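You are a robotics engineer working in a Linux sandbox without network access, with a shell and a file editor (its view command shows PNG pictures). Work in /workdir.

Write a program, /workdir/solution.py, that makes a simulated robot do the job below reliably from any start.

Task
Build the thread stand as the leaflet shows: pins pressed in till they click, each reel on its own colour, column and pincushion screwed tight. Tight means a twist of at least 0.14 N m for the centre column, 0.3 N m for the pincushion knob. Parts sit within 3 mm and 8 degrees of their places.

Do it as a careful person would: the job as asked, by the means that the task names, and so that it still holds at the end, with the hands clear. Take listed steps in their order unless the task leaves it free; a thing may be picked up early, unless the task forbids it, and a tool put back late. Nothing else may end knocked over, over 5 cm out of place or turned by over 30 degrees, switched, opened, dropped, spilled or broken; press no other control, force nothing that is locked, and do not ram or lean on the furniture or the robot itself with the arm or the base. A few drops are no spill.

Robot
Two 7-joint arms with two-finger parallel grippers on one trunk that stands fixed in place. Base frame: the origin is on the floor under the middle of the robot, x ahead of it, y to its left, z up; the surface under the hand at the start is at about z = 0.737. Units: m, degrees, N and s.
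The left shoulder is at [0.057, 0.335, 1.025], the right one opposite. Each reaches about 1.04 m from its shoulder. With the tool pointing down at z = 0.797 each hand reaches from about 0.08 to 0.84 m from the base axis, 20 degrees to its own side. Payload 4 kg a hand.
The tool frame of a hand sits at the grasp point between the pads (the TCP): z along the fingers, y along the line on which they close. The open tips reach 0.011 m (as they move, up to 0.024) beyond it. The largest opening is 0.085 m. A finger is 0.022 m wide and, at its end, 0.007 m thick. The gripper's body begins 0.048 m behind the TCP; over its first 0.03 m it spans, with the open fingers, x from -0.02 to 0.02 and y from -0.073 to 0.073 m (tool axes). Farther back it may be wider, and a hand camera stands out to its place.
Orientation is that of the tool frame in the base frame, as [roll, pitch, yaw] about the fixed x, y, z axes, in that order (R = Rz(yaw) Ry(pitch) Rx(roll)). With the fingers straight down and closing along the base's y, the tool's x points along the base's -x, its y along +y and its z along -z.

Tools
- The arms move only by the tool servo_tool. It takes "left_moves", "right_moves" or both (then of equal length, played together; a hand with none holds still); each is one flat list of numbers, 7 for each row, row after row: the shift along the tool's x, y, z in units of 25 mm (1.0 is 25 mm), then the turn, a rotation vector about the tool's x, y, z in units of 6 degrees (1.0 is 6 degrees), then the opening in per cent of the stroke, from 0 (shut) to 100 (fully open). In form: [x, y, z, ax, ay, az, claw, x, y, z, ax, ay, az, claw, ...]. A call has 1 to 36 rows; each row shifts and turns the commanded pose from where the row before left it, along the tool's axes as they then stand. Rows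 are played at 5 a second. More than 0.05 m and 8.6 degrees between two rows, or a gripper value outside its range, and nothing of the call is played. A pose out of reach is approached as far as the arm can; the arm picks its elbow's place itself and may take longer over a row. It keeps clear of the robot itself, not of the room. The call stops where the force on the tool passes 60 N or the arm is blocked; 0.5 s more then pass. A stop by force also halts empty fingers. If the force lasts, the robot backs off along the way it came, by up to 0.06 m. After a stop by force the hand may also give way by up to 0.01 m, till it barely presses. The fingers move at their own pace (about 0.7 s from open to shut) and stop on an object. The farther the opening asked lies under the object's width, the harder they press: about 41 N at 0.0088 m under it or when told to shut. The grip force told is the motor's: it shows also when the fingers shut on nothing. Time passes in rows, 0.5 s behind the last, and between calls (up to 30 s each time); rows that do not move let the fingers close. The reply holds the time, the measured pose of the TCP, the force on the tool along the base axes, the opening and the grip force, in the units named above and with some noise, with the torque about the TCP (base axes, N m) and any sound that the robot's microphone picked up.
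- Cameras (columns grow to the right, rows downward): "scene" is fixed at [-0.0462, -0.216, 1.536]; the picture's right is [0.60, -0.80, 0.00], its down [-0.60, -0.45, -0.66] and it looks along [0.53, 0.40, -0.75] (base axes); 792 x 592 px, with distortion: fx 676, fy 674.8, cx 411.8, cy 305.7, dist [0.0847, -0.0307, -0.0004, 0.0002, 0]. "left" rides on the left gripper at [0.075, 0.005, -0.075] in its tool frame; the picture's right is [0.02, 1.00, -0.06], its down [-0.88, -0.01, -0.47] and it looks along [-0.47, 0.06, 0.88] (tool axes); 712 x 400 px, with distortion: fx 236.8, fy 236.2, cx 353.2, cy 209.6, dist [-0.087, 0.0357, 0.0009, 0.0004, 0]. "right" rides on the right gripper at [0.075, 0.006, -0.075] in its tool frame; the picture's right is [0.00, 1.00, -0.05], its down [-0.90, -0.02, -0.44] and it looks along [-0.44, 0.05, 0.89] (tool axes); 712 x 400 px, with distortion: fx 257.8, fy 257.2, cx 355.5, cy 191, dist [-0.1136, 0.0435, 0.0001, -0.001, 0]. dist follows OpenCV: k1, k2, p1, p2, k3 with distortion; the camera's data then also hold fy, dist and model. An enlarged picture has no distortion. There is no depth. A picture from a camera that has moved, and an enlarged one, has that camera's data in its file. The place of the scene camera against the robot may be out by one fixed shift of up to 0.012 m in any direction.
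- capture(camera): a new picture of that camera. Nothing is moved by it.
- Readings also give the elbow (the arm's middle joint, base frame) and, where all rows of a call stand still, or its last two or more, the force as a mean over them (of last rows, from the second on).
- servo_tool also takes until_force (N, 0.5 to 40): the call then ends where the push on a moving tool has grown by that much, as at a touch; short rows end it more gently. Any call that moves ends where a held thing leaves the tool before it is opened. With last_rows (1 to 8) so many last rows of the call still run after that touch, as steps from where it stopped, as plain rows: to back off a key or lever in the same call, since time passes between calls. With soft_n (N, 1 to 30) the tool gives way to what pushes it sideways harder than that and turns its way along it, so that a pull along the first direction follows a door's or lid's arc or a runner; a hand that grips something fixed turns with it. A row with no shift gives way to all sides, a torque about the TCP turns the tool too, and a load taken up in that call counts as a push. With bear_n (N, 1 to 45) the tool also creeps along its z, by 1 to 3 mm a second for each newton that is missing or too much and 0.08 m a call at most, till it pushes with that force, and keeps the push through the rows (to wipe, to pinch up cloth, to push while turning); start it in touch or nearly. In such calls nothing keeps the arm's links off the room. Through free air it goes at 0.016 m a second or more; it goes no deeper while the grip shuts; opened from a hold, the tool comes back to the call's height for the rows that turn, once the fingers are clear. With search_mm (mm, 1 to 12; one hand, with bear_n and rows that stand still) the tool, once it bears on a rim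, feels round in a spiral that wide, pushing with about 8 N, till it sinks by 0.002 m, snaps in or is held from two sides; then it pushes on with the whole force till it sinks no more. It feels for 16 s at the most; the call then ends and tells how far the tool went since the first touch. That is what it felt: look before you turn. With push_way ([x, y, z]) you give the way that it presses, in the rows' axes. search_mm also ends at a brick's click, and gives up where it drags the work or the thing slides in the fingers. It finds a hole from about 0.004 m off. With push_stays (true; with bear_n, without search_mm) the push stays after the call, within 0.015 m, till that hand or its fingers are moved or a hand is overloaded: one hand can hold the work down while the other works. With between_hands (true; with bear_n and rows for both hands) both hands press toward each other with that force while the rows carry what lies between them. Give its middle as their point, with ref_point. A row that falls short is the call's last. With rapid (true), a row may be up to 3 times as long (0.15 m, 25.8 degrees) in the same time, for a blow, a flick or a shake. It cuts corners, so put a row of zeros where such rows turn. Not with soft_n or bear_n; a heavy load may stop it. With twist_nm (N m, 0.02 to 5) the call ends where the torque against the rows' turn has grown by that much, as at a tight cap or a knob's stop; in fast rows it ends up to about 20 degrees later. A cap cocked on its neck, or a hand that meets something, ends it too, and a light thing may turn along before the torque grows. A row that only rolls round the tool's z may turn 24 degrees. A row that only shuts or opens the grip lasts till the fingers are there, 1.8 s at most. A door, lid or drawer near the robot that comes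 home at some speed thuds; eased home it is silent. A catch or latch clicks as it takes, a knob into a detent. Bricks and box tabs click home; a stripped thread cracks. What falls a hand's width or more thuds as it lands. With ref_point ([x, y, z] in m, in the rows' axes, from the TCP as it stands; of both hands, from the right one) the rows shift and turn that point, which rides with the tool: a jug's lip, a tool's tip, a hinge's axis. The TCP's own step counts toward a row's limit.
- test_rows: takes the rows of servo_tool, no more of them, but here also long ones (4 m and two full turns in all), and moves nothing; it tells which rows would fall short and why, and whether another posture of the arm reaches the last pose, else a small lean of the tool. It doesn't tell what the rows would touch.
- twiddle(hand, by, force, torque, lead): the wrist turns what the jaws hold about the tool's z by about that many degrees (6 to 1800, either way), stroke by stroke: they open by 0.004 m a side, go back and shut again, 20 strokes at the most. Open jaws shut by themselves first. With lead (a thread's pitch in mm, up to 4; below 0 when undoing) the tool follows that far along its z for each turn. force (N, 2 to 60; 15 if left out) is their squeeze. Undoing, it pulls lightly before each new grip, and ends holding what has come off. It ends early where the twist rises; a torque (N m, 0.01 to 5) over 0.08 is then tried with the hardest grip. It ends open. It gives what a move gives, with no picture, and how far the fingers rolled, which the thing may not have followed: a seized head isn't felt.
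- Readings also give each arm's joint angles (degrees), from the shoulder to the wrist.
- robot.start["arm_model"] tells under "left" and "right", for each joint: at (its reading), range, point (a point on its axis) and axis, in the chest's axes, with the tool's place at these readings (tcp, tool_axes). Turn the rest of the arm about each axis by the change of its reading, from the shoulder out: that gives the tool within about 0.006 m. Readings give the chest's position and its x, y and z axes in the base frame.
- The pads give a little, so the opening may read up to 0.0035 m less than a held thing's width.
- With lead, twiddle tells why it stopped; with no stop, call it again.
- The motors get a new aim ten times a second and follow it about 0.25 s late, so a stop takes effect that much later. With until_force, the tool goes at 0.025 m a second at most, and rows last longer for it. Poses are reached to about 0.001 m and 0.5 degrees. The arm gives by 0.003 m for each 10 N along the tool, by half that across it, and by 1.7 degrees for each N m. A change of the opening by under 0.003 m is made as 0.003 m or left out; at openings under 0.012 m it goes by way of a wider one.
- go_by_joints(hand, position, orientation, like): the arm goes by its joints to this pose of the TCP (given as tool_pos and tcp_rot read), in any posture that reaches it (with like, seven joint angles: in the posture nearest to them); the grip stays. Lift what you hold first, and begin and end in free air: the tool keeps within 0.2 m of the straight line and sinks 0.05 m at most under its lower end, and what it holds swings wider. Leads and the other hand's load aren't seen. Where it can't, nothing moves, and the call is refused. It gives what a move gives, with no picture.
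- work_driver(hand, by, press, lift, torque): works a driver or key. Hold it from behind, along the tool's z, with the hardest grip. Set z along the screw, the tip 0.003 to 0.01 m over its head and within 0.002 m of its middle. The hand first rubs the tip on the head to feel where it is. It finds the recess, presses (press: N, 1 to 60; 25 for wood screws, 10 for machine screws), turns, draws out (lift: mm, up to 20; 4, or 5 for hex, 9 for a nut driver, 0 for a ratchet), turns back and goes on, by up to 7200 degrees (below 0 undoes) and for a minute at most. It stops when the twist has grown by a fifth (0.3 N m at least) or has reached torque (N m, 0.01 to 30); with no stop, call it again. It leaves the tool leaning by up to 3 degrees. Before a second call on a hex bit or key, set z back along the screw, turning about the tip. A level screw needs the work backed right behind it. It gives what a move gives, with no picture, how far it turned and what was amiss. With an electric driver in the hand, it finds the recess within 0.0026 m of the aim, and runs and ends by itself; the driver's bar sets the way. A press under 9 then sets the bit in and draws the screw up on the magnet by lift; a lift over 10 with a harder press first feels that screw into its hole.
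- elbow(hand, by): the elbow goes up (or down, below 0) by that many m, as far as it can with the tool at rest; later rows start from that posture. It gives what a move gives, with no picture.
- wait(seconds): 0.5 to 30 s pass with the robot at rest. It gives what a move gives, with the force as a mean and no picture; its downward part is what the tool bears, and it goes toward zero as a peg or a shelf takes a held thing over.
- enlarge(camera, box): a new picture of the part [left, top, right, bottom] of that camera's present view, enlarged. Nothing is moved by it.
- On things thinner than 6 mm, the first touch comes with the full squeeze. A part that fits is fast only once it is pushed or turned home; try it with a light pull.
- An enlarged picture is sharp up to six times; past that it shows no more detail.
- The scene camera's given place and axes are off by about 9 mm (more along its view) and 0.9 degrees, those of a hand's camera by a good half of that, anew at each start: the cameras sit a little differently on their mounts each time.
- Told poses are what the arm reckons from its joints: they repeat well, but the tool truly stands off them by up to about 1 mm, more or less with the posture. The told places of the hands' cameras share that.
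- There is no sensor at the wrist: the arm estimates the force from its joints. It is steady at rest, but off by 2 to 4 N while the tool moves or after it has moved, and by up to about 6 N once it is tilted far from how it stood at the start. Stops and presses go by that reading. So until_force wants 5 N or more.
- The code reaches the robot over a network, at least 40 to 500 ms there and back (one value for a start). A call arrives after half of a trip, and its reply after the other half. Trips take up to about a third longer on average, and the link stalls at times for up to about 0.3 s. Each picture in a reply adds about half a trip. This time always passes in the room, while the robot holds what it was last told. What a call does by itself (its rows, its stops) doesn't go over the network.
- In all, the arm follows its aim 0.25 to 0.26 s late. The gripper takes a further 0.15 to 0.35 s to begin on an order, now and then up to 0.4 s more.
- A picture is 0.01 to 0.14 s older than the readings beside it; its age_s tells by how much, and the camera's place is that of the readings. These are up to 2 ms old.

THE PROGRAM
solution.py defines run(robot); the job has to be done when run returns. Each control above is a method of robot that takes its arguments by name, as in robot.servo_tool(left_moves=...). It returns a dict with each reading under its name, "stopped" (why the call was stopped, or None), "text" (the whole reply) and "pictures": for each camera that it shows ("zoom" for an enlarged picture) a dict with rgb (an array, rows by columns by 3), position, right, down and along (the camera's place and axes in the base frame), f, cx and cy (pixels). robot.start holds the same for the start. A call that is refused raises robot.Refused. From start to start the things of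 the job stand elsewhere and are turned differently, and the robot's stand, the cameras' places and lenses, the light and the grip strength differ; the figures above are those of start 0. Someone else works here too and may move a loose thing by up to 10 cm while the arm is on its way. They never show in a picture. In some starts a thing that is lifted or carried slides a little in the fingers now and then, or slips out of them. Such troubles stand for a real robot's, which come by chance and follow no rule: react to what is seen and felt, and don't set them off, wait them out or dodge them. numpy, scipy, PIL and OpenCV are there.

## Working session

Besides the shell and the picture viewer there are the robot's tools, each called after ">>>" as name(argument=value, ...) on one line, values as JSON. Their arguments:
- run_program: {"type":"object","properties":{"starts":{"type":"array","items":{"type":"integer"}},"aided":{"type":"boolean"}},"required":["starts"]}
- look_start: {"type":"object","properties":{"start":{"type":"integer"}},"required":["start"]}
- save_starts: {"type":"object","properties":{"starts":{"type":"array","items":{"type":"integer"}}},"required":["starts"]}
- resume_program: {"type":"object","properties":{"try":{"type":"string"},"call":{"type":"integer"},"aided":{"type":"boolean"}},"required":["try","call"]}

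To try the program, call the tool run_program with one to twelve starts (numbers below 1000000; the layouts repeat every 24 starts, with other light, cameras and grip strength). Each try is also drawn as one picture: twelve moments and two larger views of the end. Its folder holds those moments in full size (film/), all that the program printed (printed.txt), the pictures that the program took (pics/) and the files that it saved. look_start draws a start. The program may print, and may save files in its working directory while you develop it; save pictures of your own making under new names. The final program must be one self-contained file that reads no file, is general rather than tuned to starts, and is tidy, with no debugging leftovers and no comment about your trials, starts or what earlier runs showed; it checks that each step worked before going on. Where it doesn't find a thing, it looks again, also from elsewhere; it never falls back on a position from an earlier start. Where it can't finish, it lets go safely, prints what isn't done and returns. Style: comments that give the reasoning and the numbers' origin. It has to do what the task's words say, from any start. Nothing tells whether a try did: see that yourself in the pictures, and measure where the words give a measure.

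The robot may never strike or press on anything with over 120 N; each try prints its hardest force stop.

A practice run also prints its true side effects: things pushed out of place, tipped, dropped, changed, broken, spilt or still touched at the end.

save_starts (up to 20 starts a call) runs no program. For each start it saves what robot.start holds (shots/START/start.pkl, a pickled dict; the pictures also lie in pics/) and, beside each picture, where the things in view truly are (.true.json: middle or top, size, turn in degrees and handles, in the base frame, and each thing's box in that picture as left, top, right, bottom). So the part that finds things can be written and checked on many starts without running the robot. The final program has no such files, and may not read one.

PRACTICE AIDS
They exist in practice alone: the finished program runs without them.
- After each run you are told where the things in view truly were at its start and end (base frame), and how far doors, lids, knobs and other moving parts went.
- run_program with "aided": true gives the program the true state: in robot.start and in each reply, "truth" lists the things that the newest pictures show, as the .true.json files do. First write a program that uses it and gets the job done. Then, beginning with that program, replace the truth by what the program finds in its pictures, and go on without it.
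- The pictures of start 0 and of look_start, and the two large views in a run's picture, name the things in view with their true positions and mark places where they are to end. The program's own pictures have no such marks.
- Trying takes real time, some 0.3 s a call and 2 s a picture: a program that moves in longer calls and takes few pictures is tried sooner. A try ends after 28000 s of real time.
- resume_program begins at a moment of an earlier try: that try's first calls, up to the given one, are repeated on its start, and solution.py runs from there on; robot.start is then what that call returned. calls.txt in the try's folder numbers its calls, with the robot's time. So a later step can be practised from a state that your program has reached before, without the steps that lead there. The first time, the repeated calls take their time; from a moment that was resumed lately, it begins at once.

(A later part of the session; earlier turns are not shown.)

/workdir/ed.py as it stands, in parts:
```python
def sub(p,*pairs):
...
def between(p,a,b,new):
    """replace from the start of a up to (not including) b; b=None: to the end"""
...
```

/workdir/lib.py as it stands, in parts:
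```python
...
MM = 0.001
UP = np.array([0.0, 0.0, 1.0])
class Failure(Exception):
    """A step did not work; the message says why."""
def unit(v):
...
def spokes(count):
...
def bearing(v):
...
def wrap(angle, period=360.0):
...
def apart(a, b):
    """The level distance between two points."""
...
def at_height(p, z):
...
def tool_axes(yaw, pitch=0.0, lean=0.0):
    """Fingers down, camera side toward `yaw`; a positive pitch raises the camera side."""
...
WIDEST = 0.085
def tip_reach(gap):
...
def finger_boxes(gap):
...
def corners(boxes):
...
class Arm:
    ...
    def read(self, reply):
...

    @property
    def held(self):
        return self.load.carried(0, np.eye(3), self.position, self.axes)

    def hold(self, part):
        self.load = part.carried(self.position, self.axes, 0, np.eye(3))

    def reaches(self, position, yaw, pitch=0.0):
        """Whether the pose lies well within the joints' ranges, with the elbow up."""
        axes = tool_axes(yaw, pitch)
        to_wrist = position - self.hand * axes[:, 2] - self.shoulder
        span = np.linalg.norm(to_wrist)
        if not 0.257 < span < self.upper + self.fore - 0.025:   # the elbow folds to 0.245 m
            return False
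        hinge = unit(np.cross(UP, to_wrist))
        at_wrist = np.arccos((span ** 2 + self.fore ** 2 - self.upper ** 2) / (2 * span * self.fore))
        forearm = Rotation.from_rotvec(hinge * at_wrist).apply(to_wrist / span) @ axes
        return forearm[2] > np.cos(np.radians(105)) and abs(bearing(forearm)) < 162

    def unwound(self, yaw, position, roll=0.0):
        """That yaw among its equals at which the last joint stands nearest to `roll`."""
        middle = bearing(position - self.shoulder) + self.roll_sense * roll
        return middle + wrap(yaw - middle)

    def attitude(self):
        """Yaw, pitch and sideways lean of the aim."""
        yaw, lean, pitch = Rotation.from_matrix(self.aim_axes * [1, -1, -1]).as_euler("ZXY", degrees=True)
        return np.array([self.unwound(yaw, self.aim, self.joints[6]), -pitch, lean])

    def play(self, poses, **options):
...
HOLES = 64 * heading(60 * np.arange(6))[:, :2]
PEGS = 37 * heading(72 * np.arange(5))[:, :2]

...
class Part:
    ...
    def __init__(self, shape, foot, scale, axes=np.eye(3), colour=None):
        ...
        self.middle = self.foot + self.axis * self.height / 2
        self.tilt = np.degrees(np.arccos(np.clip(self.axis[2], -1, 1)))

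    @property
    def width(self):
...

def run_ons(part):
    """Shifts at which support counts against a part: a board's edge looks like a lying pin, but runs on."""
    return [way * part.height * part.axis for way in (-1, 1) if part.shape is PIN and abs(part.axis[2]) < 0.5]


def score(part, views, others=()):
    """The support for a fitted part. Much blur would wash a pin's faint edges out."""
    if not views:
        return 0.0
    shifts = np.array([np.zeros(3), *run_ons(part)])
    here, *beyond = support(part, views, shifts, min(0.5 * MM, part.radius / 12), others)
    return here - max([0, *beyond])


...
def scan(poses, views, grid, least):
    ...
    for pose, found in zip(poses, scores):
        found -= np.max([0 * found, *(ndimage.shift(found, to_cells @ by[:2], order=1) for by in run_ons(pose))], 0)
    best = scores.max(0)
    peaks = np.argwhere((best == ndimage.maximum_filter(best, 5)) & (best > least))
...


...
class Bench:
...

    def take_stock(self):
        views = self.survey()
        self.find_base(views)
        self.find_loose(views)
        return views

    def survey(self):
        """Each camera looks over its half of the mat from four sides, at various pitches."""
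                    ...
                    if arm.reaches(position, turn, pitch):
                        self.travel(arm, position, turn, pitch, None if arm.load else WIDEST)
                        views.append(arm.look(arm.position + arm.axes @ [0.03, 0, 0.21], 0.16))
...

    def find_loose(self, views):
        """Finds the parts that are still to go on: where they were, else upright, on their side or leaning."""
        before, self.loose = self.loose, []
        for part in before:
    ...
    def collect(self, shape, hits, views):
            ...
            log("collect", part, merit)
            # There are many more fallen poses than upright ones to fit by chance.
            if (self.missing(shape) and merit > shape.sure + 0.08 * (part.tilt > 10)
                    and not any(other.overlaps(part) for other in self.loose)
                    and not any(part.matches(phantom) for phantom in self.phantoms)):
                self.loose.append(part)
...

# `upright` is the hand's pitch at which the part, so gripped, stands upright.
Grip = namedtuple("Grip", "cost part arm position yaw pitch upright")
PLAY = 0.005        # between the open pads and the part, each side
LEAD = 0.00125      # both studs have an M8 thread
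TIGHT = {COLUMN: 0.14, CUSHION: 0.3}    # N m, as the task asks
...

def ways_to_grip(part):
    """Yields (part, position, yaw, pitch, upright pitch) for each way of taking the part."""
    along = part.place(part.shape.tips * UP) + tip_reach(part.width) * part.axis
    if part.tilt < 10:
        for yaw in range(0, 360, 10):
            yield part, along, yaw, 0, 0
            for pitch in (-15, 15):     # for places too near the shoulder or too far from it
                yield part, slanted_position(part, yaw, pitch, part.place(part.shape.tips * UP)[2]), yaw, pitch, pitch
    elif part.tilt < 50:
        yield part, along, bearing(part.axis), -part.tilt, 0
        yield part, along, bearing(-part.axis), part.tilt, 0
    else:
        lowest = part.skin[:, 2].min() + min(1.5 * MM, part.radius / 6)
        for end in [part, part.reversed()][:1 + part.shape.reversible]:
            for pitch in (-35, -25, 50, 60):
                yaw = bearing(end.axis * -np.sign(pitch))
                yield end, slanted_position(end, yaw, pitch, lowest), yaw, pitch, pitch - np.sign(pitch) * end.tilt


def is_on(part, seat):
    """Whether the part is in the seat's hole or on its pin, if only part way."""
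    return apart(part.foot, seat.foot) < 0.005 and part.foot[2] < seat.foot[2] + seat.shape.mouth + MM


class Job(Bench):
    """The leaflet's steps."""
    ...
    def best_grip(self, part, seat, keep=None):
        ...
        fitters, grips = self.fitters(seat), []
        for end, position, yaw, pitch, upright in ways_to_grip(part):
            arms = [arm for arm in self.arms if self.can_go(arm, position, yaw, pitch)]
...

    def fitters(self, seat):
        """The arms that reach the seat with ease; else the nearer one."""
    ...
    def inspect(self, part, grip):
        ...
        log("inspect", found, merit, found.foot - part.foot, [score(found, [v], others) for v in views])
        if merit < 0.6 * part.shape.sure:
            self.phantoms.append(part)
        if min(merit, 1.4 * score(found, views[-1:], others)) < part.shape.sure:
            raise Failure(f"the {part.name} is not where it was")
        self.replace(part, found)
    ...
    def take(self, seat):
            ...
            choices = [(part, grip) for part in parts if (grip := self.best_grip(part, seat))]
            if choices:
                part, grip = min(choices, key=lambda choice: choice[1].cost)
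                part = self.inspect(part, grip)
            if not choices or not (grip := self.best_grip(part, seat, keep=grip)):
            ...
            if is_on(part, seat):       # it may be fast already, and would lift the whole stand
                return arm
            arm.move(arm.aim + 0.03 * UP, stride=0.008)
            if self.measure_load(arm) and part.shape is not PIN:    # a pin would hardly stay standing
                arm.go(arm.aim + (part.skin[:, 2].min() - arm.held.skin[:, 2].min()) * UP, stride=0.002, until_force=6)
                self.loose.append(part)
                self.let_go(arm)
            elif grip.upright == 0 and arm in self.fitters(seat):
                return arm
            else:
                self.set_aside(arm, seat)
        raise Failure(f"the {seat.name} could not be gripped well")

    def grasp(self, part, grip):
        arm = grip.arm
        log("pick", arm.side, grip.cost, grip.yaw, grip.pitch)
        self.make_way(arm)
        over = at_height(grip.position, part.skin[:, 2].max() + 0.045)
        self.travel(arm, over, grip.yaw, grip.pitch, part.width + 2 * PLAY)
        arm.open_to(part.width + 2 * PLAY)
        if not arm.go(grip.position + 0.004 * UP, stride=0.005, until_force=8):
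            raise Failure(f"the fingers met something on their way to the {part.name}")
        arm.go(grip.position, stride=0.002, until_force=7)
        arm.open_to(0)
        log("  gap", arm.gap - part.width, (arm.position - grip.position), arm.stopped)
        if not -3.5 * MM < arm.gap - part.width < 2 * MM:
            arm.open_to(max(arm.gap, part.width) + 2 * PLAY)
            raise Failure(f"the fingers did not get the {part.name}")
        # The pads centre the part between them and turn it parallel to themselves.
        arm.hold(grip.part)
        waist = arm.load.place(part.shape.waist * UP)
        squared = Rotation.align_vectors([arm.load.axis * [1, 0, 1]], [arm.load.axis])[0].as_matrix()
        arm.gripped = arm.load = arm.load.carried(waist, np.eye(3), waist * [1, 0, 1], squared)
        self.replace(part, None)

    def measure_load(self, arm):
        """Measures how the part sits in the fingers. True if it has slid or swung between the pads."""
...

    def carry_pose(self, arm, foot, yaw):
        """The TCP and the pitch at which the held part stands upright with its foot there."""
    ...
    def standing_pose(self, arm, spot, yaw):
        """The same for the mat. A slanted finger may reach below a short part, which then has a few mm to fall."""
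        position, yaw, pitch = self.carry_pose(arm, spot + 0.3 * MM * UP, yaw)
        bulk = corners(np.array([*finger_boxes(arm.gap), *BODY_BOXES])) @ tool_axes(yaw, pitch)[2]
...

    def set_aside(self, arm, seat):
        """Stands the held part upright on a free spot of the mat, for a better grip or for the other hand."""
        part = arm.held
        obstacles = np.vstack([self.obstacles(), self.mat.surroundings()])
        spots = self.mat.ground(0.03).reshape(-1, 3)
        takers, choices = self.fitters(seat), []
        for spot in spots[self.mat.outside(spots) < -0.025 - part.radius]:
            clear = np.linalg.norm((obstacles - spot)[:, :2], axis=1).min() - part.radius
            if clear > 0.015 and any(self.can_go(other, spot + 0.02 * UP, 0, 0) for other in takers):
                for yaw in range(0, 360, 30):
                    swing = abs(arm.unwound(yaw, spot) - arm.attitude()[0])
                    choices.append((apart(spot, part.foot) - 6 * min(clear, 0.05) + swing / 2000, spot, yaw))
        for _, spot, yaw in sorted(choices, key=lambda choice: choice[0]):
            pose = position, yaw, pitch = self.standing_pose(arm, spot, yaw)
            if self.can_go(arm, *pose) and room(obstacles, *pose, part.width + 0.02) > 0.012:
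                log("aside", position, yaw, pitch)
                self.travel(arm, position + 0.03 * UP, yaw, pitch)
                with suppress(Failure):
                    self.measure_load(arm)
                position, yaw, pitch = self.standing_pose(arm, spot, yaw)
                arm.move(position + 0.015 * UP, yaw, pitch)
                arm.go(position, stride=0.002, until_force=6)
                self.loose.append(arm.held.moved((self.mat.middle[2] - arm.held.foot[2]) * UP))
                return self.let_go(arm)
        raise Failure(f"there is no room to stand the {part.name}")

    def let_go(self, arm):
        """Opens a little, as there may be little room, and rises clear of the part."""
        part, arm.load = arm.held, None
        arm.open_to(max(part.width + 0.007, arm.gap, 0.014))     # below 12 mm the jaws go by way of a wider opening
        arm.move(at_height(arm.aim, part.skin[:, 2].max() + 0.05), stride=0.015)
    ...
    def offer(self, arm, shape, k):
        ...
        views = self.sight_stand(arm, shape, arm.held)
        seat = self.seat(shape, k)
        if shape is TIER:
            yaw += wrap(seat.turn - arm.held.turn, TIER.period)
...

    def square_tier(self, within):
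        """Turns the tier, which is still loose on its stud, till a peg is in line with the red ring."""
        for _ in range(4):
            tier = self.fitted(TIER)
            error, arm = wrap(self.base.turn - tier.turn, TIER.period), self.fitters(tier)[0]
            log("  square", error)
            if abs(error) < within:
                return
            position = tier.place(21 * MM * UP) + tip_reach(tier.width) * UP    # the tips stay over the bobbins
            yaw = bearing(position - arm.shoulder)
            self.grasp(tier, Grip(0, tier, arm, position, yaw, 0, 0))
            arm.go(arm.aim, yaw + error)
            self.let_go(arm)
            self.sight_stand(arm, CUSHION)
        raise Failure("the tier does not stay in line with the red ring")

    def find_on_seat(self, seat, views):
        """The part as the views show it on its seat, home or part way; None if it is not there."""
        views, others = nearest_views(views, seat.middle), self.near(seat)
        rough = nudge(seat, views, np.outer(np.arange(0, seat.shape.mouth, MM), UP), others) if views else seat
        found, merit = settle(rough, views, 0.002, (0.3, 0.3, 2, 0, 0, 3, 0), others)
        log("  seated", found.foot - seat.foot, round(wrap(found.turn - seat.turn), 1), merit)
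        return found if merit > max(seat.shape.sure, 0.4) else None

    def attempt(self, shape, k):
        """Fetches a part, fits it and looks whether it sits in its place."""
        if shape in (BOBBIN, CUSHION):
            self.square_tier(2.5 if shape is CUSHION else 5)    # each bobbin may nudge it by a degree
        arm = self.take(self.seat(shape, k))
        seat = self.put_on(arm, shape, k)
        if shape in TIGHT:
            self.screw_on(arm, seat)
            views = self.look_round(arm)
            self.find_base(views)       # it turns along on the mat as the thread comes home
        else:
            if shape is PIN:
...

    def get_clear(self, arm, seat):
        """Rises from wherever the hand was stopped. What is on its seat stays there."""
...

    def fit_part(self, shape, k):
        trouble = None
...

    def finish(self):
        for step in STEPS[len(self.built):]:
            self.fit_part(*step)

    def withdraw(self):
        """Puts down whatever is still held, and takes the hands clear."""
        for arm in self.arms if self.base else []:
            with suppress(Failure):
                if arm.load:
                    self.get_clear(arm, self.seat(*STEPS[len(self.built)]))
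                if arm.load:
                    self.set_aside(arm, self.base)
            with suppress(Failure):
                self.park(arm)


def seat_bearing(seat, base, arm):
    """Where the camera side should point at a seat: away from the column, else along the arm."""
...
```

View /workdir/v/m.png

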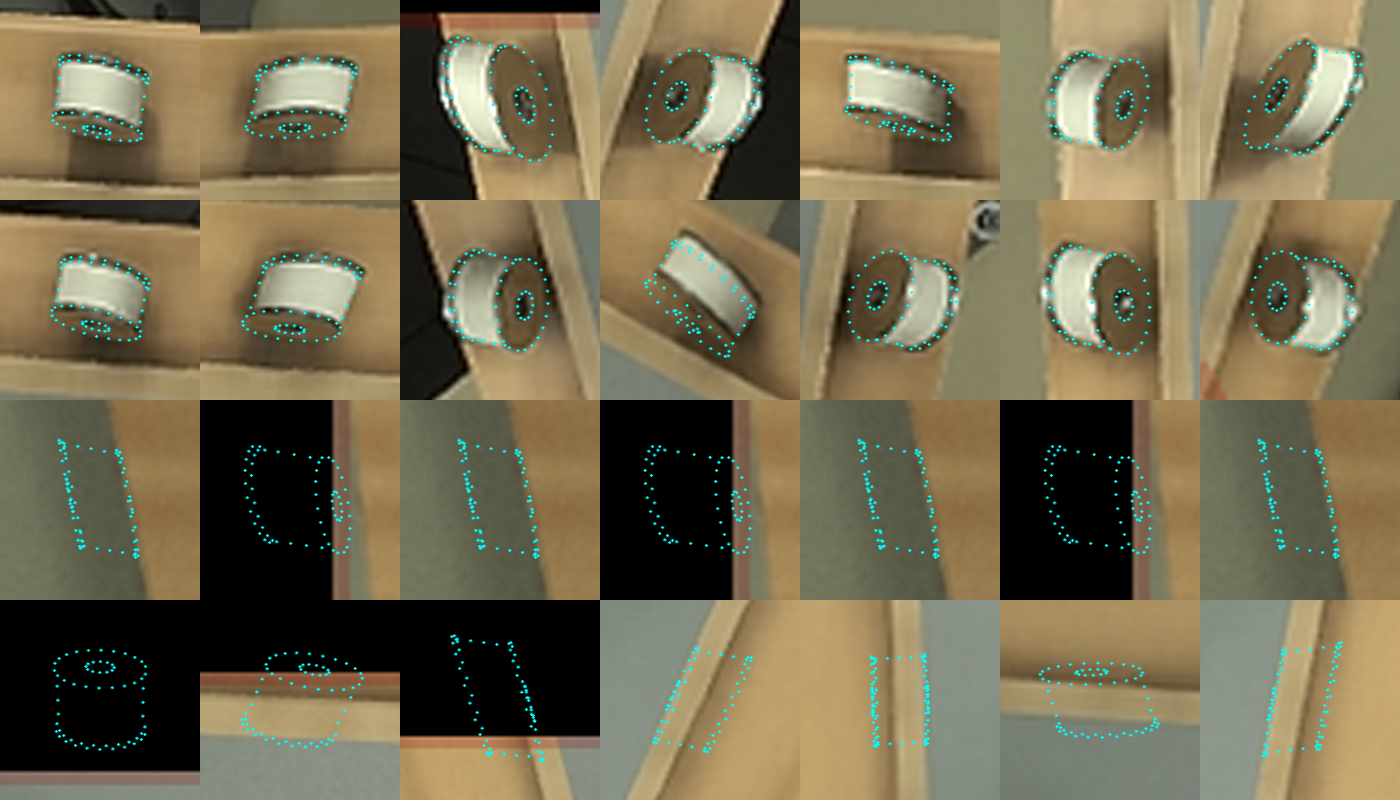

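```bash
cd /workdir && python3 - <<'E'
from ed import *
between('e_parts.py','def run_ons','def score(part','''def run_ons(part):
    """Shifts at which support counts against a fallen part: a board's edge may look like it, but runs on."""
    if not 30 < part.tilt < 150:
        return []
    along, across = part.axis, unit(np.cross(part.axis, UP))
    if part.height < 2 * part.radius:
        along, across = across, along
    length = max(part.height, 2 * part.radius)
    return [way * length * along + side * MM * across for way in (-1, 1) for side in (-0.7, 0, 0.7)]


''')
sub('e_parts.py',('''    return here - max([0, *beyond])
''','''    return here - max([CHANCE, *beyond]) + CHANCE
'''),
('''        found -= np.max([0 * found, *(ndimage.shift(found, to_cells @ by[:2], order=1) for by in run_ons(pose))], 0)
''','''        beyond = [ndimage.shift(found, to_cells @ shift[:2], order=1) for shift in run_ons(pose)]
        found -= np.max(beyond, axis=0, initial=CHANCE) - CHANCE
'''),
('''PEGS = 37''','''CHANCE = 0.1        # support that an outline may find where there is nothing
PEGS = 37'''),
('''        self.tilt = np.degrees(np.arccos(np.clip(self.axis[2], -1, 1)))
''','''        self.tilt = np.degrees(np.arccos(np.clip(self.axis[2], -1, 1)))
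        self.sure = shape.sure if self.tilt < 30 else max(0.85 * shape.sure, 0.36)
'''))
sub('g_bench.py',('''            # There are many more fallen poses than upright ones to fit by chance.
            if (self.missing(shape) and merit > shape.sure + 0.08 * (part.tilt > 10)
                    and not any(other.overlaps(part) for other in self.loose)
''','''            if (self.missing(shape) and merit > part.sure and not any(other.overlaps(part) for other in self.loose)
'''))
between('h_job.py','# `upright` is','PLAY =','''# `upright` is the hand's pitch at which the part, so gripped, stands upright.
Grip = namedtuple("Grip", "part width position yaw pitch upright arm cost", defaults=(None, 0))
PITCHES = (-42, 68)     # as far as the wrist bends and the camera clears the table
''')
between('h_job.py','def ways_to_grip','def is_on','''def ways_to_grip(part):
    """Yields each way of taking the part."""
    tips, width = part.place(part.shape.tips * UP), part.width
    if part.tilt < 10:
        for yaw in range(0, 360, 10):
            yield Grip(part, width, tips + tip_reach(width) * part.axis, yaw, 0, 0)
            for pitch in (-15, 15):     # for places too near the shoulder or too far from it
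                yield Grip(part, width, slanted_position(part, yaw, pitch, tips[2]), yaw, pitch, pitch)
        return
    floor = part.skin[:, 2].min() + min(1.5 * MM, part.radius / 6)
    for end, side in itertools.product([part, part.reversed()][:1 + part.shape.reversible], (-1, 1)):
        yaw, aligned = bearing(-side * end.axis), side * end.tilt
        if end.tilt < 50:
            yield Grip(end, width, end.place(end.shape.tips * UP) + tip_reach(width) * end.axis, yaw, aligned, 0)
        lowest = max(floor, end.place(end.shape.waist * UP)[2] - np.clip(end.shape.waist - end.shape.tips, 0, 0.008))
        for pitch in (-35, -25, -12, 12, 30, 50, 60):
            position = slanted_position(end, yaw, pitch, floor if abs(end.tilt - 90) < 10 else lowest)
            yield Grip(end, width, position, yaw, pitch, pitch - aligned)
    if abs(part.tilt - 90) < 15 and part.height < WIDEST - 2 * PLAY:    # by its ends, if it has rolled against something
        for side in (-90, 90):
            position = at_height(part.middle, floor + tip_reach(part.height))
            yield Grip(part, part.height, position, bearing(part.axis) + side, 0, 180)


''')
between('h_job.py','        for end, position, yaw, pitch, upright in ways_to_grip','    def fitters','''        for grip in ways_to_grip(part):
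            pose = position, yaw, pitch = grip.position, grip.yaw, grip.pitch
            arms = [arm for arm in self.arms if self.can_go(arm, *pose)]
            free = room(obstacles, *pose, grip.width + 2 * PLAY) if arms else 0
            for arm in arms if free > -MM else []:
                # All drawbacks are weighed as so many mm of room.
                regrips = int(grip.upright != 0 or arm not in fitters) + 2 * (not PITCHES[0] < grip.upright < PITCHES[1])
                swing = abs(arm.unwound(yaw, position) - arm.unwound(seat_bearing(seat, self.base, arm), seat.foot))
                cost = (-min(free, 0.012) / MM + 7 * regrips + swing / 200 + abs(pitch) / 20
                        + 6 * (PITCHES[0] < grip.upright < -20) + 2 * apart(position, arm.shoulder))
                if keep and arm is keep.arm and abs(wrap(yaw - keep.yaw)) < 8:
                    cost -= 2
                grips.append(grip._replace(arm=arm, cost=cost))
        return min(grips, key=lambda grip: grip.cost, default=None)

''')
sub('h_job.py',('''        if merit < 0.6 * part.shape.sure:
            self.phantoms.append(part)
        if min(merit, 1.4 * score(found, views[-1:], others)) < part.shape.sure:
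''','''        if merit < part.sure * (0.6 if part.tilt < 10 else 1):
            self.phantoms.append(part)
        if min(merit, 1.4 * score(found, views[-1:], others)) < part.sure:
'''),
('''            if choices:
                part, grip = min(choices, key=lambda choice: choice[1].cost)
''','''            if choices:     # one that has fallen on the base is in the way, so it comes first
                part, grip = min(choices, key=lambda choice: (apart(choice[0].middle, self.base.foot) > self.base.radius,
                                                              choice[1].cost))
'''),
('''            if self.measure_load(arm) and part.shape is not PIN:    # a pin would hardly stay standing
''','''            if grip.upright != 0 or arm not in self.fitters(seat):
                self.set_aside(arm, seat)
            elif self.measure_load(arm) and part.shape is not PIN:      # a pin would hardly stay standing
'''),
('''            elif grip.upright == 0 and arm in self.fitters(seat):
                return arm
            else:
                self.set_aside(arm, seat)
''','''            else:
                return arm
'''))
between('h_job.py','    def grasp(self','    def measure_load','''    def grasp(self, part, grip):
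        arm, opening = grip.arm, grip.width + 2 * PLAY
        log("pick", arm.side, grip.cost, grip.yaw, grip.pitch, grip.upright)
        self.make_way(arm)
        self.travel(arm, at_height(grip.position, part.skin[:, 2].max() + 0.045), grip.yaw, grip.pitch, opening)
        arm.open_to(opening)
        if not arm.go(grip.position + 0.004 * UP, stride=0.005, until_force=8):
            raise Failure(f"the fingers met something on their way to the {part.name}")
        arm.go(grip.position, stride=0.002, until_force=7)
        arm.open_to(0)
        log("  gap", arm.gap - grip.width, (arm.position - grip.position), arm.stopped[:20])
        if not -3.5 * MM < arm.gap - grip.width < 2 * MM:
            arm.open_to(max(arm.gap + 2 * PLAY, opening))
            raise Failure(f"the fingers did not get the {part.name}")
        arm.hold(grip.part)
        if not arm.holds_by_ends:       # the pads centre the part between them and turn it parallel to themselves
            waist = arm.load.place(part.shape.waist * UP)
            squared = Rotation.align_vectors([arm.load.axis * [1, 0, 1]], [arm.load.axis])[0].as_matrix()
            arm.load = arm.load.carried(waist, np.eye(3), waist * [1, 0, 1], squared)
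        arm.gripped, self.phantoms = arm.load, []
        self.replace(part, None)

''')
between('h_job.py','    def carry_pose(self','    def let_go','''    def set_aside(self, arm, seat):
        """Puts the held part on a free spot of the mat, for a better grip or for the other hand."""
        part = arm.held
        reach = part.radius if arm.can_stand_load else max(part.radius, part.height / 2)
        obstacles = np.vstack([self.obstacles(), self.mat.surroundings()])
        spots = self.mat.ground(0.03).reshape(-1, 3)
        takers, choices = self.fitters(seat), []
        for spot in spots[self.mat.outside(spots) < -0.025 - reach]:
            clear = np.linalg.norm((obstacles - spot)[:, :2], axis=1).min() - reach
            if clear > 0.015 and any(self.can_go(other, spot + 0.02 * UP, 0, 0) for other in takers):
                for yaw in range(0, 360, 30):
                    swing = abs(arm.unwound(yaw, spot) - arm.attitude()[0])
                    choices.append((apart(spot, part.foot) - 6 * min(clear, 0.05) + swing / 2000, spot, yaw))
        for _, spot, yaw in sorted(choices, key=lambda choice: choice[0]):
            pose = position, yaw, pitch = arm.resting_pose(spot, yaw)
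            if self.can_go(arm, *pose) and room(obstacles, *pose, arm.gap + 0.02) > 0.012:
                log("aside", position, yaw, pitch)
                self.travel(arm, position + 0.03 * UP, yaw, pitch)
                with suppress(Failure):
                    self.measure_load(arm)
                position, yaw, pitch = arm.resting_pose(spot, yaw)
                if arm.go(position + 0.012 * UP, yaw, pitch, stride=0.005, until_force=8):
                    arm.go(position, stride=0.002, until_force=6)
                self.loose.append(arm.held.moved((self.mat.middle[2] - arm.held.skin[:, 2].min()) * UP))
                return self.let_go(arm)
        raise Failure(f"there is no room to put the {part.name} down")

''')
s=open('src/h_job.py').read().replace('self.carry_pose(arm, ','arm.carry_pose('); open('src/h_job.py','w').write(s)
sub('c_arm.py',('''    def reaches(self''','''    @property
    def holds_by_ends(self):
        return abs(self.load.axis[1]) > 0.7

    @property
    def upright_pitch(self):
        """The pitch at which the held part stands upright."""
        return np.degrees(np.arctan2(self.load.axis[0], -self.load.axis[2]))

    @property
    def can_stand_load(self):
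        return not self.holds_by_ends and PITCHES[0] - 3 < self.upright_pitch < PITCHES[1] + 3

    def carry_pose(self, foot, yaw):
        """The TCP, yaw and pitch at which the held part stands upright with its foot there."""
        return foot - tool_axes(yaw, self.upright_pitch) @ self.load.foot, yaw, self.upright_pitch

    def resting_pose(self, spot, yaw):
        """The pose at which the held part stands on the spot, or lies on it if the wrist does not bend so far."""
        pitch = self.upright_pitch
        if not self.can_stand_load:
            pitch = 0.0 if self.holds_by_ends else np.clip(pitch - 90 * np.sign(pitch), *PITCHES)
        axes = tool_axes(yaw, pitch)
        # A slanted finger may reach below a short part, which then has a few mm to fall.
        hand = corners(np.array([*finger_boxes(self.gap), *BODY_BOXES])) @ axes[2]
        height = max(0.3 * MM - (self.load.skin @ axes[2]).min(), 1.5 * MM - hand.min())
        return at_height(spot - axes @ self.load.middle, spot[2] + height), yaw, pitch

    def reaches(self'''))
sub('h_job.py',('''arm.open_to(max(part.width + 0.007, arm.gap, 0.014))     # below''','''arm.open_to(max(part.width, arm.gap, 0.007) + 0.007)     # below'''))
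between('h_job.py','    def square_tier(self','    def attempt(self','''    def square_tier(self, within):
        """Turns the tier, which is still loose on its stud, till a peg is in line with the red ring."""
        arm = self.fitters(self.base)[0]
        for _ in range(7):
            error = wrap(self.base.turn - self.fitted(TIER).turn, TIER.period)
            log("  square", error)
            if abs(error) < within:
                return
            # Jaws that shut beside a peg or its bobbin draw it between them: 8 degrees are 5 mm.
            drawn = self.fitted(TIER).moved(turn=UP * np.radians(np.clip(error, -8, 8)))
            peg = max(drawn.place(np.c_[1.08 * PEGS, np.full(5, 12)] * MM), key=lambda at: apart(at, arm.shoulder))
            position = peg + tip_reach(0) * UP
            self.make_way(arm)
            self.travel(arm, position + 0.045 * UP, bearing(peg - drawn.foot), opening=0.038)
            if arm.go(position, stride=0.005, until_force=8):
                arm.open_to(0)
                arm.open_to(0.03)
            arm.move(position + 0.045 * UP, stride=0.015)
            self.sight_stand(arm, BOBBIN)
        raise Failure("the tier does not stay in line with the red ring")

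    def find_on_seat(self, seat, views):
        """The part as the views show it on its seat, home or part way; None if it is not there."""
        views, others = nearest_views(views, seat.middle), self.near(seat)
        heights = np.outer(np.arange(0, seat.shape.mouth, MM), UP)
        # It may lean by its play, but one view does not tell a lean from a height.
        leans = [np.zeros(3), *np.radians(3) * spokes(6 if len(views) > 1 else 0)]
        free = (0.3, 0.3, 2, *[2 * (len(views) > 1)] * 2, 3, 0)
        fits = [settle(nudge(seat.moved(turn=lean), views, heights, others), views, 0.002, free, others)
                for lean in leans if views]
        found, merit = max(fits, key=lambda hit: hit[1], default=(seat, 0))
        log("  seated", found.foot - seat.foot, round(wrap(found.turn - seat.turn), 1), merit)
        return found if merit > max(seat.sure, 0.4) else None

''')
between('h_job.py','        seat = self.seat(shape, k)\n        found = self.find_on_seat','    def get_clear','''        if not self.accept(self.seat(shape, k), views):
            raise Failure(f"the {seat.name} is not in its place")

    def accept(self, seat, views):
        """Counts the part as fitted if the views show it home."""
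        found = self.find_on_seat(seat, views)
        # A pin is seen almost end on, which tells little of its height; its click vouches for that.
        if not found or (seat.shape is not PIN and found.foot[2] - seat.foot[2] > 0.003):
            return False
        self.built.append(seat.moved(turn=UP * np.radians(wrap(found.turn - seat.turn))))
        return True

    def recover(self, shape, k):
        """After a mishap: gets the hands clear, puts down what is held and sees where everything is now."""
        for arm in self.arms:
            self.get_clear(arm, self.seat(shape, k))
            if arm.load:
                self.set_aside(arm, self.seat(shape, k))
        views = self.survey()
        self.find_base(views)
        seat = self.seat(shape, k)
        self.loose = [part for part in self.loose if not is_on(part, seat)]
        # What only has to sit there may be in its place already; all else is taken up again where it is.
        if shape in (REEL, TIER, BOBBIN) and self.accept(seat, views):
            self.find_loose(views)
        else:
            self.find_loose(views, self.find_on_seat(seat, views))

''')
between('h_job.py','    def fit_part(self','    def withdraw','''    def finish(self):
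        """Works through the steps, and gives up at the tenth mishap in one of them."""
        mishaps, work = Counter(), self.attempt
        while len(self.built) < len(STEPS):
            step = STEPS[len(self.built)]
            try:
                log("STEP" if work == self.attempt else "RECOVER", step[0].name, step[1])
                work(*step)
                work = self.attempt
            except Failure as failure:
                log("TROUBLE", failure)
                mishaps[step] += 1
                if mishaps[step] == 10:
                    raise
                work = self.recover

''')
sub('g_bench.py',('''    def take_stock(self):
        views = self.survey()
        self.find_base(views)
        self.find_loose(views)
        return views

''',''),
('''None if arm.load else WIDEST''','WIDEST'),
('''    def find_loose(self, views):''','''    def find_loose(self, views, begun=None):'''),
('''        before, self.loose = self.loose, []''','''        before, self.loose = self.loose, [begun] if begun else []'''))
sub('h_job.py',('''        leans = [np.zeros(3)''','''        tips = [np.zeros(3)'''),('for lean in leans if views','for lean in tips if views'))
E
python3 build.py dev; python3 -m pyflakes lib.py 2>&1 | head; export OMP_NUM_THREADS=1; (timeout 550 python3 t15.py 20 15 494 552 120 1 > /tmp/a.txt 2>&1 & timeout 550 python3 t15.py 20 5 612 670 167 4 > /tmp/b.txt 2>&1; wait); cat /tmp/a.txt /tmp/b.txt
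```

```text
python3.13: No module named pyflakes
6s 5  pin (646.7 673.7 726.5) s56 t2.5 0.212 | pin (194.3 -408.9 734.9) s56 t1.1 0.211 | pin (288.2 -373.0 728.7) s56 t4.8 0.162
70s 590  pin (464.4 492.2 742.5) s56 t88.7 0.73 | pin (462.9 164.3 764.5) s56 t88.7 0.644 | pin (613.2 326.9 751.6) s56 t94.9 0.542
24 ['bobbin [276.7 -78.8 739.8] s0.956 tilt 90.4 turn 77', 'bobbin [299.7  71.1 739.5] s0.956 tilt 91.9 turn 79', 'pin [464.4 492.2 742.5] s0.956 tilt 88.7 turn -0', 'pin [462.9 164.3 764.5] s0.956 tilt 88.7 turn -68', 'pin [613.2 326.9 751.6] s0.956 tilt 94.9 turn 83']
6s 29  pin (194.5 -412.3 743.1) s58 t1.6 0.272 | pin (758.0 626.2 741.5) s58 t3.7 0.261 | pin (761.5 636.6 740.8) s58 t2.9 0.239
70s 658  pin (562.8 106.7 779.5) s58 t90.5 0.582 | pin (431.2 465.7 754.5) s58 t86.2 0.509 | pin (370.1 132.5 752.6) s58 t88.3 0.459
24 ['pin [562.8 106.7 779.5] s0.958 tilt 90.5 turn -85', 'pin [431.2 465.7 754.5] s0.958 tilt 86.2 turn -1']
```

```bash
cd /workdir && wc -l src/*.py && cat build.py && cat src/a_head.py src/b_hand.py
```

```text
   71 src/a_head.py
   40 src/b_hand.py
  184 src/c_arm.py
  146 src/d_view.py
  279 src/e_parts.py
   67 src/f_mat.py
  241 src/g_bench.py
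  489 src/h_job.py
   18 src/z_log.py
 1535 total
import sys,glob
src=''.join(open(f).read() for f in sorted(glob.glob('/workdir/src/*.py'))).rstrip()+'\n'
open('/workdir/lib.py','w').write(src)
if len(sys.argv)>1:
    if sys.argv[1]!='final':
        if sys.argv[1]!='dev': src+='\n\n'+open(sys.argv[1]).read()
        src+=open('/workdir/dev_tail.py').read()
    open('/workdir/solution.py','w').write(src)
"""Builds the thread stand: column, pins, reels, bobbin tier, bobbins, pincushion.

The hand cameras are first calibrated on the base's coloured rings and on the
finger pads. Every part is then found by fitting the outline of its model to
the pictures, looked at again from close by before it is taken, and measured
once more in the fingers, in the same picture as its seat. Heights, forces and
sounds tell whether it went home, and a last look confirms it.

Lengths are in metres and angles in degrees unless a name says otherwise.
"""
import itertools
from collections import Counter, namedtuple
from contextlib import suppress

import cv2
import numpy as np
from scipy import ndimage
from scipy.optimize import least_squares, linear_sum_assignment
from scipy.spatial import KDTree
from scipy.spatial.transform import Rotation

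MM = 0.001
UP = np.array([0.0, 0.0, 1.0])


class Failure(Exception):
    """A step did not work; the message says why."""


def unit(v):
    return v / np.maximum(np.linalg.norm(v, axis=-1, keepdims=True), 1e-12)


def heading(angle):
    """The level unit vector at that bearing."""
    a = np.radians(angle)
    return np.stack([np.cos(a), np.sin(a), 0 * a], -1)


def spokes(count):
    return heading(np.linspace(0, 360, int(count), endpoint=False))


def square(reach):
    """Level shifts by up to `reach` each way, a mm apart."""
    ticks = np.arange(-reach, reach + MM / 2, MM)
    return np.array(list(itertools.product(ticks, ticks, [0])))


def bearing(v):
    return np.degrees(np.arctan2(v[1], v[0]))


def wrap(angle, period=360.0):
    return (angle + period / 2) % period - period / 2


def apart(a, b):
    """The level distance between two points."""
    return float(np.hypot(a[0] - b[0], a[1] - b[1]))


def at_height(p, z):
    return np.array([p[0], p[1], z])


def tool_axes(yaw, pitch=0.0, lean=0.0):
    """Fingers down, camera side toward `yaw`; a positive pitch raises the camera side."""
    return Rotation.from_euler("ZXY", [yaw, lean, -pitch], degrees=True).as_matrix() * [1, -1, -1]


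# ---------------------------------------------------------------- the hand's bulk

WIDEST = 0.085


def tip_reach(gap):
    """How far the tips reach past the TCP. They swing on 57.5 mm links: 11 mm open, 24 shut."""
    return np.sqrt(0.0575 ** 2 - (gap / 2 - 0.0057) ** 2) - 0.033


def finger_boxes(gap):
    """Pad, finger and links of both sides, each as (low, high) corners in the tool frame."""
    side, tip = gap / 2 / MM, tip_reach(gap) / MM
    one = np.array([[(-11, side, tip - 38), (11, side + 8, tip)],
                    [(-14, side + 6, tip - 45), (14, side + 14, tip - 10)],
                    [(-20, side, -50), (20, side + 33, tip - 37)]]) * MM
    return np.concatenate([one, np.sort(one * [1, -1, 1], axis=1)])


BODY_BOXES = np.array([[(-20, -73, -78), (20, 73, -48)],        # knuckles
                       [(-38, -73, -140), (38, 73, -70)],       # palm
                       [(40, -30, -130), (108, 30, -60)],       # camera
                       [(-75, -50, -190), (75, 50, -140)],      # flange
                       [(-55, -55, -360), (55, 55, -190)]]) * MM  # wrist


def corners(boxes):
    return np.array([list(itertools.product(*box.T)) for box in boxes])


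def box_distance(points, boxes):
    """The least distance from any point to any box; below 0 inside."""
    least = np.inf
    for low, high in boxes:
        out = np.maximum(low - points, points - high)
        gaps = np.linalg.norm(np.maximum(out, 0), axis=1) + np.minimum(out.max(1), 0)
        least = min(least, gaps.min(initial=np.inf))
    return least
```

```bash
cd /workdir && cat src/c_arm.py
```

```text
# ---------------------------------------------------------------- the arms

class Arm:
    """One arm with its camera. Rows are relative, so the commanded pose is tracked as `aim`."""

    def __init__(self, robot, side):
        self.robot, self.side = robot, side
        self.outward = 1 if side == "left" else -1
        self.heard = ""
        self.read(robot.start)
        model = robot.start["arm_model"][side]
        joints = np.array(model["point"])
        self.shoulder = joints[1] + robot.start["chest position"]
        self.upper, self.fore, self.hand = np.linalg.norm(
            np.diff([joints[1], joints[3], joints[5], model["tcp"]], axis=0), axis=1)
        self.roll_sense = np.sign(model["axis"][6][2])
        self.aim, self.aim_axes, self.opening = self.position, self.axes, WIDEST
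        self.lens = robot.start["pictures"][side]
        self.mount = (self.lens["position"] - self.position) @ self.axes
        self.mount_axes = self.axes.T @ camera_axes(self.lens)
        self.mount_error = np.zeros(6)
        self.gripped = self.load = None     # the part in the tool's frame: as it was taken, and as it is now

    def read(self, reply):
        def reading(name):
            return np.array(reply[f"{self.side}_{name}"], float)

        self.position, self.force, self.torque = map(reading, ("tool_pos", "wrist_force", "torque"))
        self.axes = Rotation.from_euler("xyz", reading("tcp_rot"), degrees=True).as_matrix()
        self.gap, self.joints = float(reading("finger_gap")), reading("joint angles")
        self.elbow = reading("elbow")
        self.stopped = reply["stopped"] or ""
        self.heard += str(reply.get("heard") or "")

    def call(self, tool, **arguments):
        try:
            reply = getattr(self.robot, tool)(**arguments)
        except self.robot.Refused as refusal:
            self.follow(1.0)
            raise Failure(f"{tool} was refused: {refusal}") from None
        self.read(reply)
        return reply

    @property
    def held(self):
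        return self.load.carried(0, np.eye(3), self.position, self.axes)

    def hold(self, part):
        self.load = part.carried(self.position, self.axes, 0, np.eye(3))

    @property
    def holds_by_ends(self):
        return abs(self.load.axis[1]) > 0.7

    @property
    def upright_pitch(self):
        """The pitch at which the held part stands upright."""
        return np.degrees(np.arctan2(self.load.axis[0], -self.load.axis[2]))

    @property
    def can_stand_load(self):
        return not self.holds_by_ends and PITCHES[0] - 3 < self.upright_pitch < PITCHES[1] + 3

    def carry_pose(self, foot, yaw):
        """The TCP, yaw and pitch at which the held part stands upright with its foot there."""
        return foot - tool_axes(yaw, self.upright_pitch) @ self.load.foot, yaw, self.upright_pitch

    def resting_pose(self, spot, yaw):
        """The pose at which the held part stands on the spot, or lies on it if the wrist does not bend so far."""
        pitch = self.upright_pitch
        if not self.can_stand_load:
            pitch = 0.0 if self.holds_by_ends else np.clip(pitch - 90 * np.sign(pitch), *PITCHES)
        axes = tool_axes(yaw, pitch)
        # A slanted finger may reach below a short part, which then has a few mm to fall.
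        hand = corners(np.array([*finger_boxes(self.gap), *BODY_BOXES])) @ axes[2]
        height = max(0.3 * MM - (self.load.skin @ axes[2]).min(), 1.5 * MM - hand.min())
        return at_height(spot - axes @ self.load.middle, spot[2] + height), yaw, pitch

    def reaches(self, position, yaw, pitch=0.0):
        """Whether the pose lies well within the joints' ranges, with the elbow up."""
        axes = tool_axes(yaw, pitch)
        to_wrist = position - self.hand * axes[:, 2] - self.shoulder
        span = np.linalg.norm(to_wrist)
        if not 0.257 < span < self.upper + self.fore - 0.025:   # the elbow folds to 0.245 m
            return False
        hinge = unit(np.cross(UP, to_wrist))
        at_wrist = np.arccos((span ** 2 + self.fore ** 2 - self.upper ** 2) / (2 * span * self.fore))
        forearm = Rotation.from_rotvec(hinge * at_wrist).apply(to_wrist / span) @ axes
        return forearm[2] > np.cos(np.radians(105)) and abs(bearing(forearm)) < 162

    def unwound(self, yaw, position, roll=0.0):
        """That yaw among its equals at which the last joint stands nearest to `roll`."""
        middle = bearing(position - self.shoulder) + self.roll_sense * roll
        return middle + wrap(yaw - middle)

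    def attitude(self):
        """Yaw, pitch and sideways lean of the aim."""
        yaw, lean, pitch = Rotation.from_matrix(self.aim_axes * [1, -1, -1]).as_euler("ZXY", degrees=True)
        return np.array([self.unwound(yaw, self.aim, self.joints[6]), -pitch, lean])

    def play(self, poses, **options):
        """Sends the poses as rows, at the present opening. True if nothing stopped them."""
        for first in range(0, len(poses), 36):
            rows = []
            for position, axes in poses[first:first + 36]:
                turn = Rotation.from_matrix(self.aim_axes.T @ axes).as_rotvec(degrees=True)
                rows += [*((position - self.aim) @ self.aim_axes / 0.025), *(turn / 6), 100 * self.opening / WIDEST]
                self.aim, self.aim_axes = position, axes
            self.call("servo_tool", **{f"{self.side}_moves": [float(x) for x in rows]}, **options)
            if self.stopped:
                self.follow(1.0)
                break
        if self.load and (self.gap < self.load.width / 3 or "left the tool" in self.stopped):
            name, self.load = self.load.name, None
            raise Failure(f"the {name} slipped out of the fingers")
        return not self.stopped

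    def follow(self, share):
        """Draws the aim toward the measured pose; the next move then makes up the difference."""
        turn = Rotation.from_matrix(self.aim_axes.T @ self.axes).as_rotvec()
        self.aim = self.aim + share * (self.position - self.aim)
        self.aim_axes = self.aim_axes @ Rotation.from_rotvec(share * turn).as_matrix()

    def go(self, position, yaw=None, pitch=None, stride=0.04, **options):
        """Moves in a straight line, by `stride` a row at most. True if nothing stopped it."""
        start, before = self.aim, self.attitude()
        after = np.array([before[0] if yaw is None else self.unwound(yaw, position),
                          before[1] if pitch is None else pitch, 0.0])
        rows = max(np.linalg.norm(position - start) / stride, np.linalg.norm(after - before) / 8.3)
        # Half steps at both ends spare a held part the jerk; the last row stands still.
        steps = np.r_[0.5, np.ones(int(rows)), 0.5, 0.0]
        poses = [(start + t * (position - start), tool_axes(*(before + t * (after - before))))
                 for t in np.cumsum(steps) / steps.sum()]
        if not self.play(poses, **options):
            return False
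        # Moves land with a steady bias of some tenths of a mm and as much scatter: average it.
        self.follow(0.5 if np.linalg.norm(self.position - self.aim) < 1.5 * MM else 1.0)
        return True

    def move(self, position, yaw=None, pitch=None, stride=0.04):
        """A move through free air."""
        if not self.go(position, yaw, pitch, stride):
            raise Failure(self.stopped)

    def press(self, point, force):
        """Bears straight down over the point with nearly that force, and eases off again."""
        # The arm yields, the more the farther it reaches, and a third as much outward as upward.
        reach = at_height(point - self.shoulder, 0)
        give = force * (0.3 + reach @ reach) * MM * (UP + unit(reach) / 3)
        end = at_height(point, self.position[2]) - give
        # A side load jams a pin in its hole; somewhere on a small circle there is none.
        path = [*np.linspace(end + give, end, 10), *(end + 0.002 * spokes(8)), end]
        self.play([(position, self.aim_axes) for position in path])
        log("  press", self.position - point, list(self.force), self.stopped[:40], self.heard)
        self.go(at_height(point, self.position[2]), stride=0.008)

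    def untangle(self):
        """Close by the shoulder, joints 1 and 3 wind up against each other; this unwinds them."""
        if max(abs(self.joints[[0, 2, 4]])) > 95 or self.elbow[2] < self.shoulder[2] + 0.1:
            self.move(self.aim + 0.1 * UP)     # go_by_joints may sink by 0.05 m
            roll = self.roll_sense * (self.attitude()[0] - bearing(self.aim - self.shoulder))
            self.call("go_by_joints", hand=self.side, position=self.position.tolist(),
                      orientation=Rotation.from_matrix(self.axes).as_euler("xyz", degrees=True).tolist(),
                      like=[0, 25, 0, 90, 0, 65, float(roll)])
            self.follow(1.0)

    def open_to(self, gap):
        self.opening = float(np.clip(gap, 0, WIDEST))
        self.play([(self.aim, self.aim_axes)] * 2)

    def look(self, point, radius):
        """An enlarged picture that shows `radius` round the point, as far as the camera sees it."""
        lens = self.lens
        ray = ((point - self.position) @ self.axes - self.mount) @ self.mount_axes
        flat = ray[:2] / ray[2]
        distortion = np.polyval([*lens["dist"][1::-1], 1], min(flat @ flat, 2.0))
        middle = [lens["cx"], lens["cy"]] + lens["f"] * flat * distortion
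        size = np.array(lens["rgb"].shape[1::-1])
        half = size * np.clip(lens["f"] * radius / ray[2] / size[1], 1 / 12, 1 / 2)
        middle = np.clip(middle, half, size - half)
        box = [int(round(x)) for x in (*(middle - half), *(middle + half))]
        return View(self, self.robot.enlarge(camera=self.side, box=box)["pictures"]["zoom"])
```

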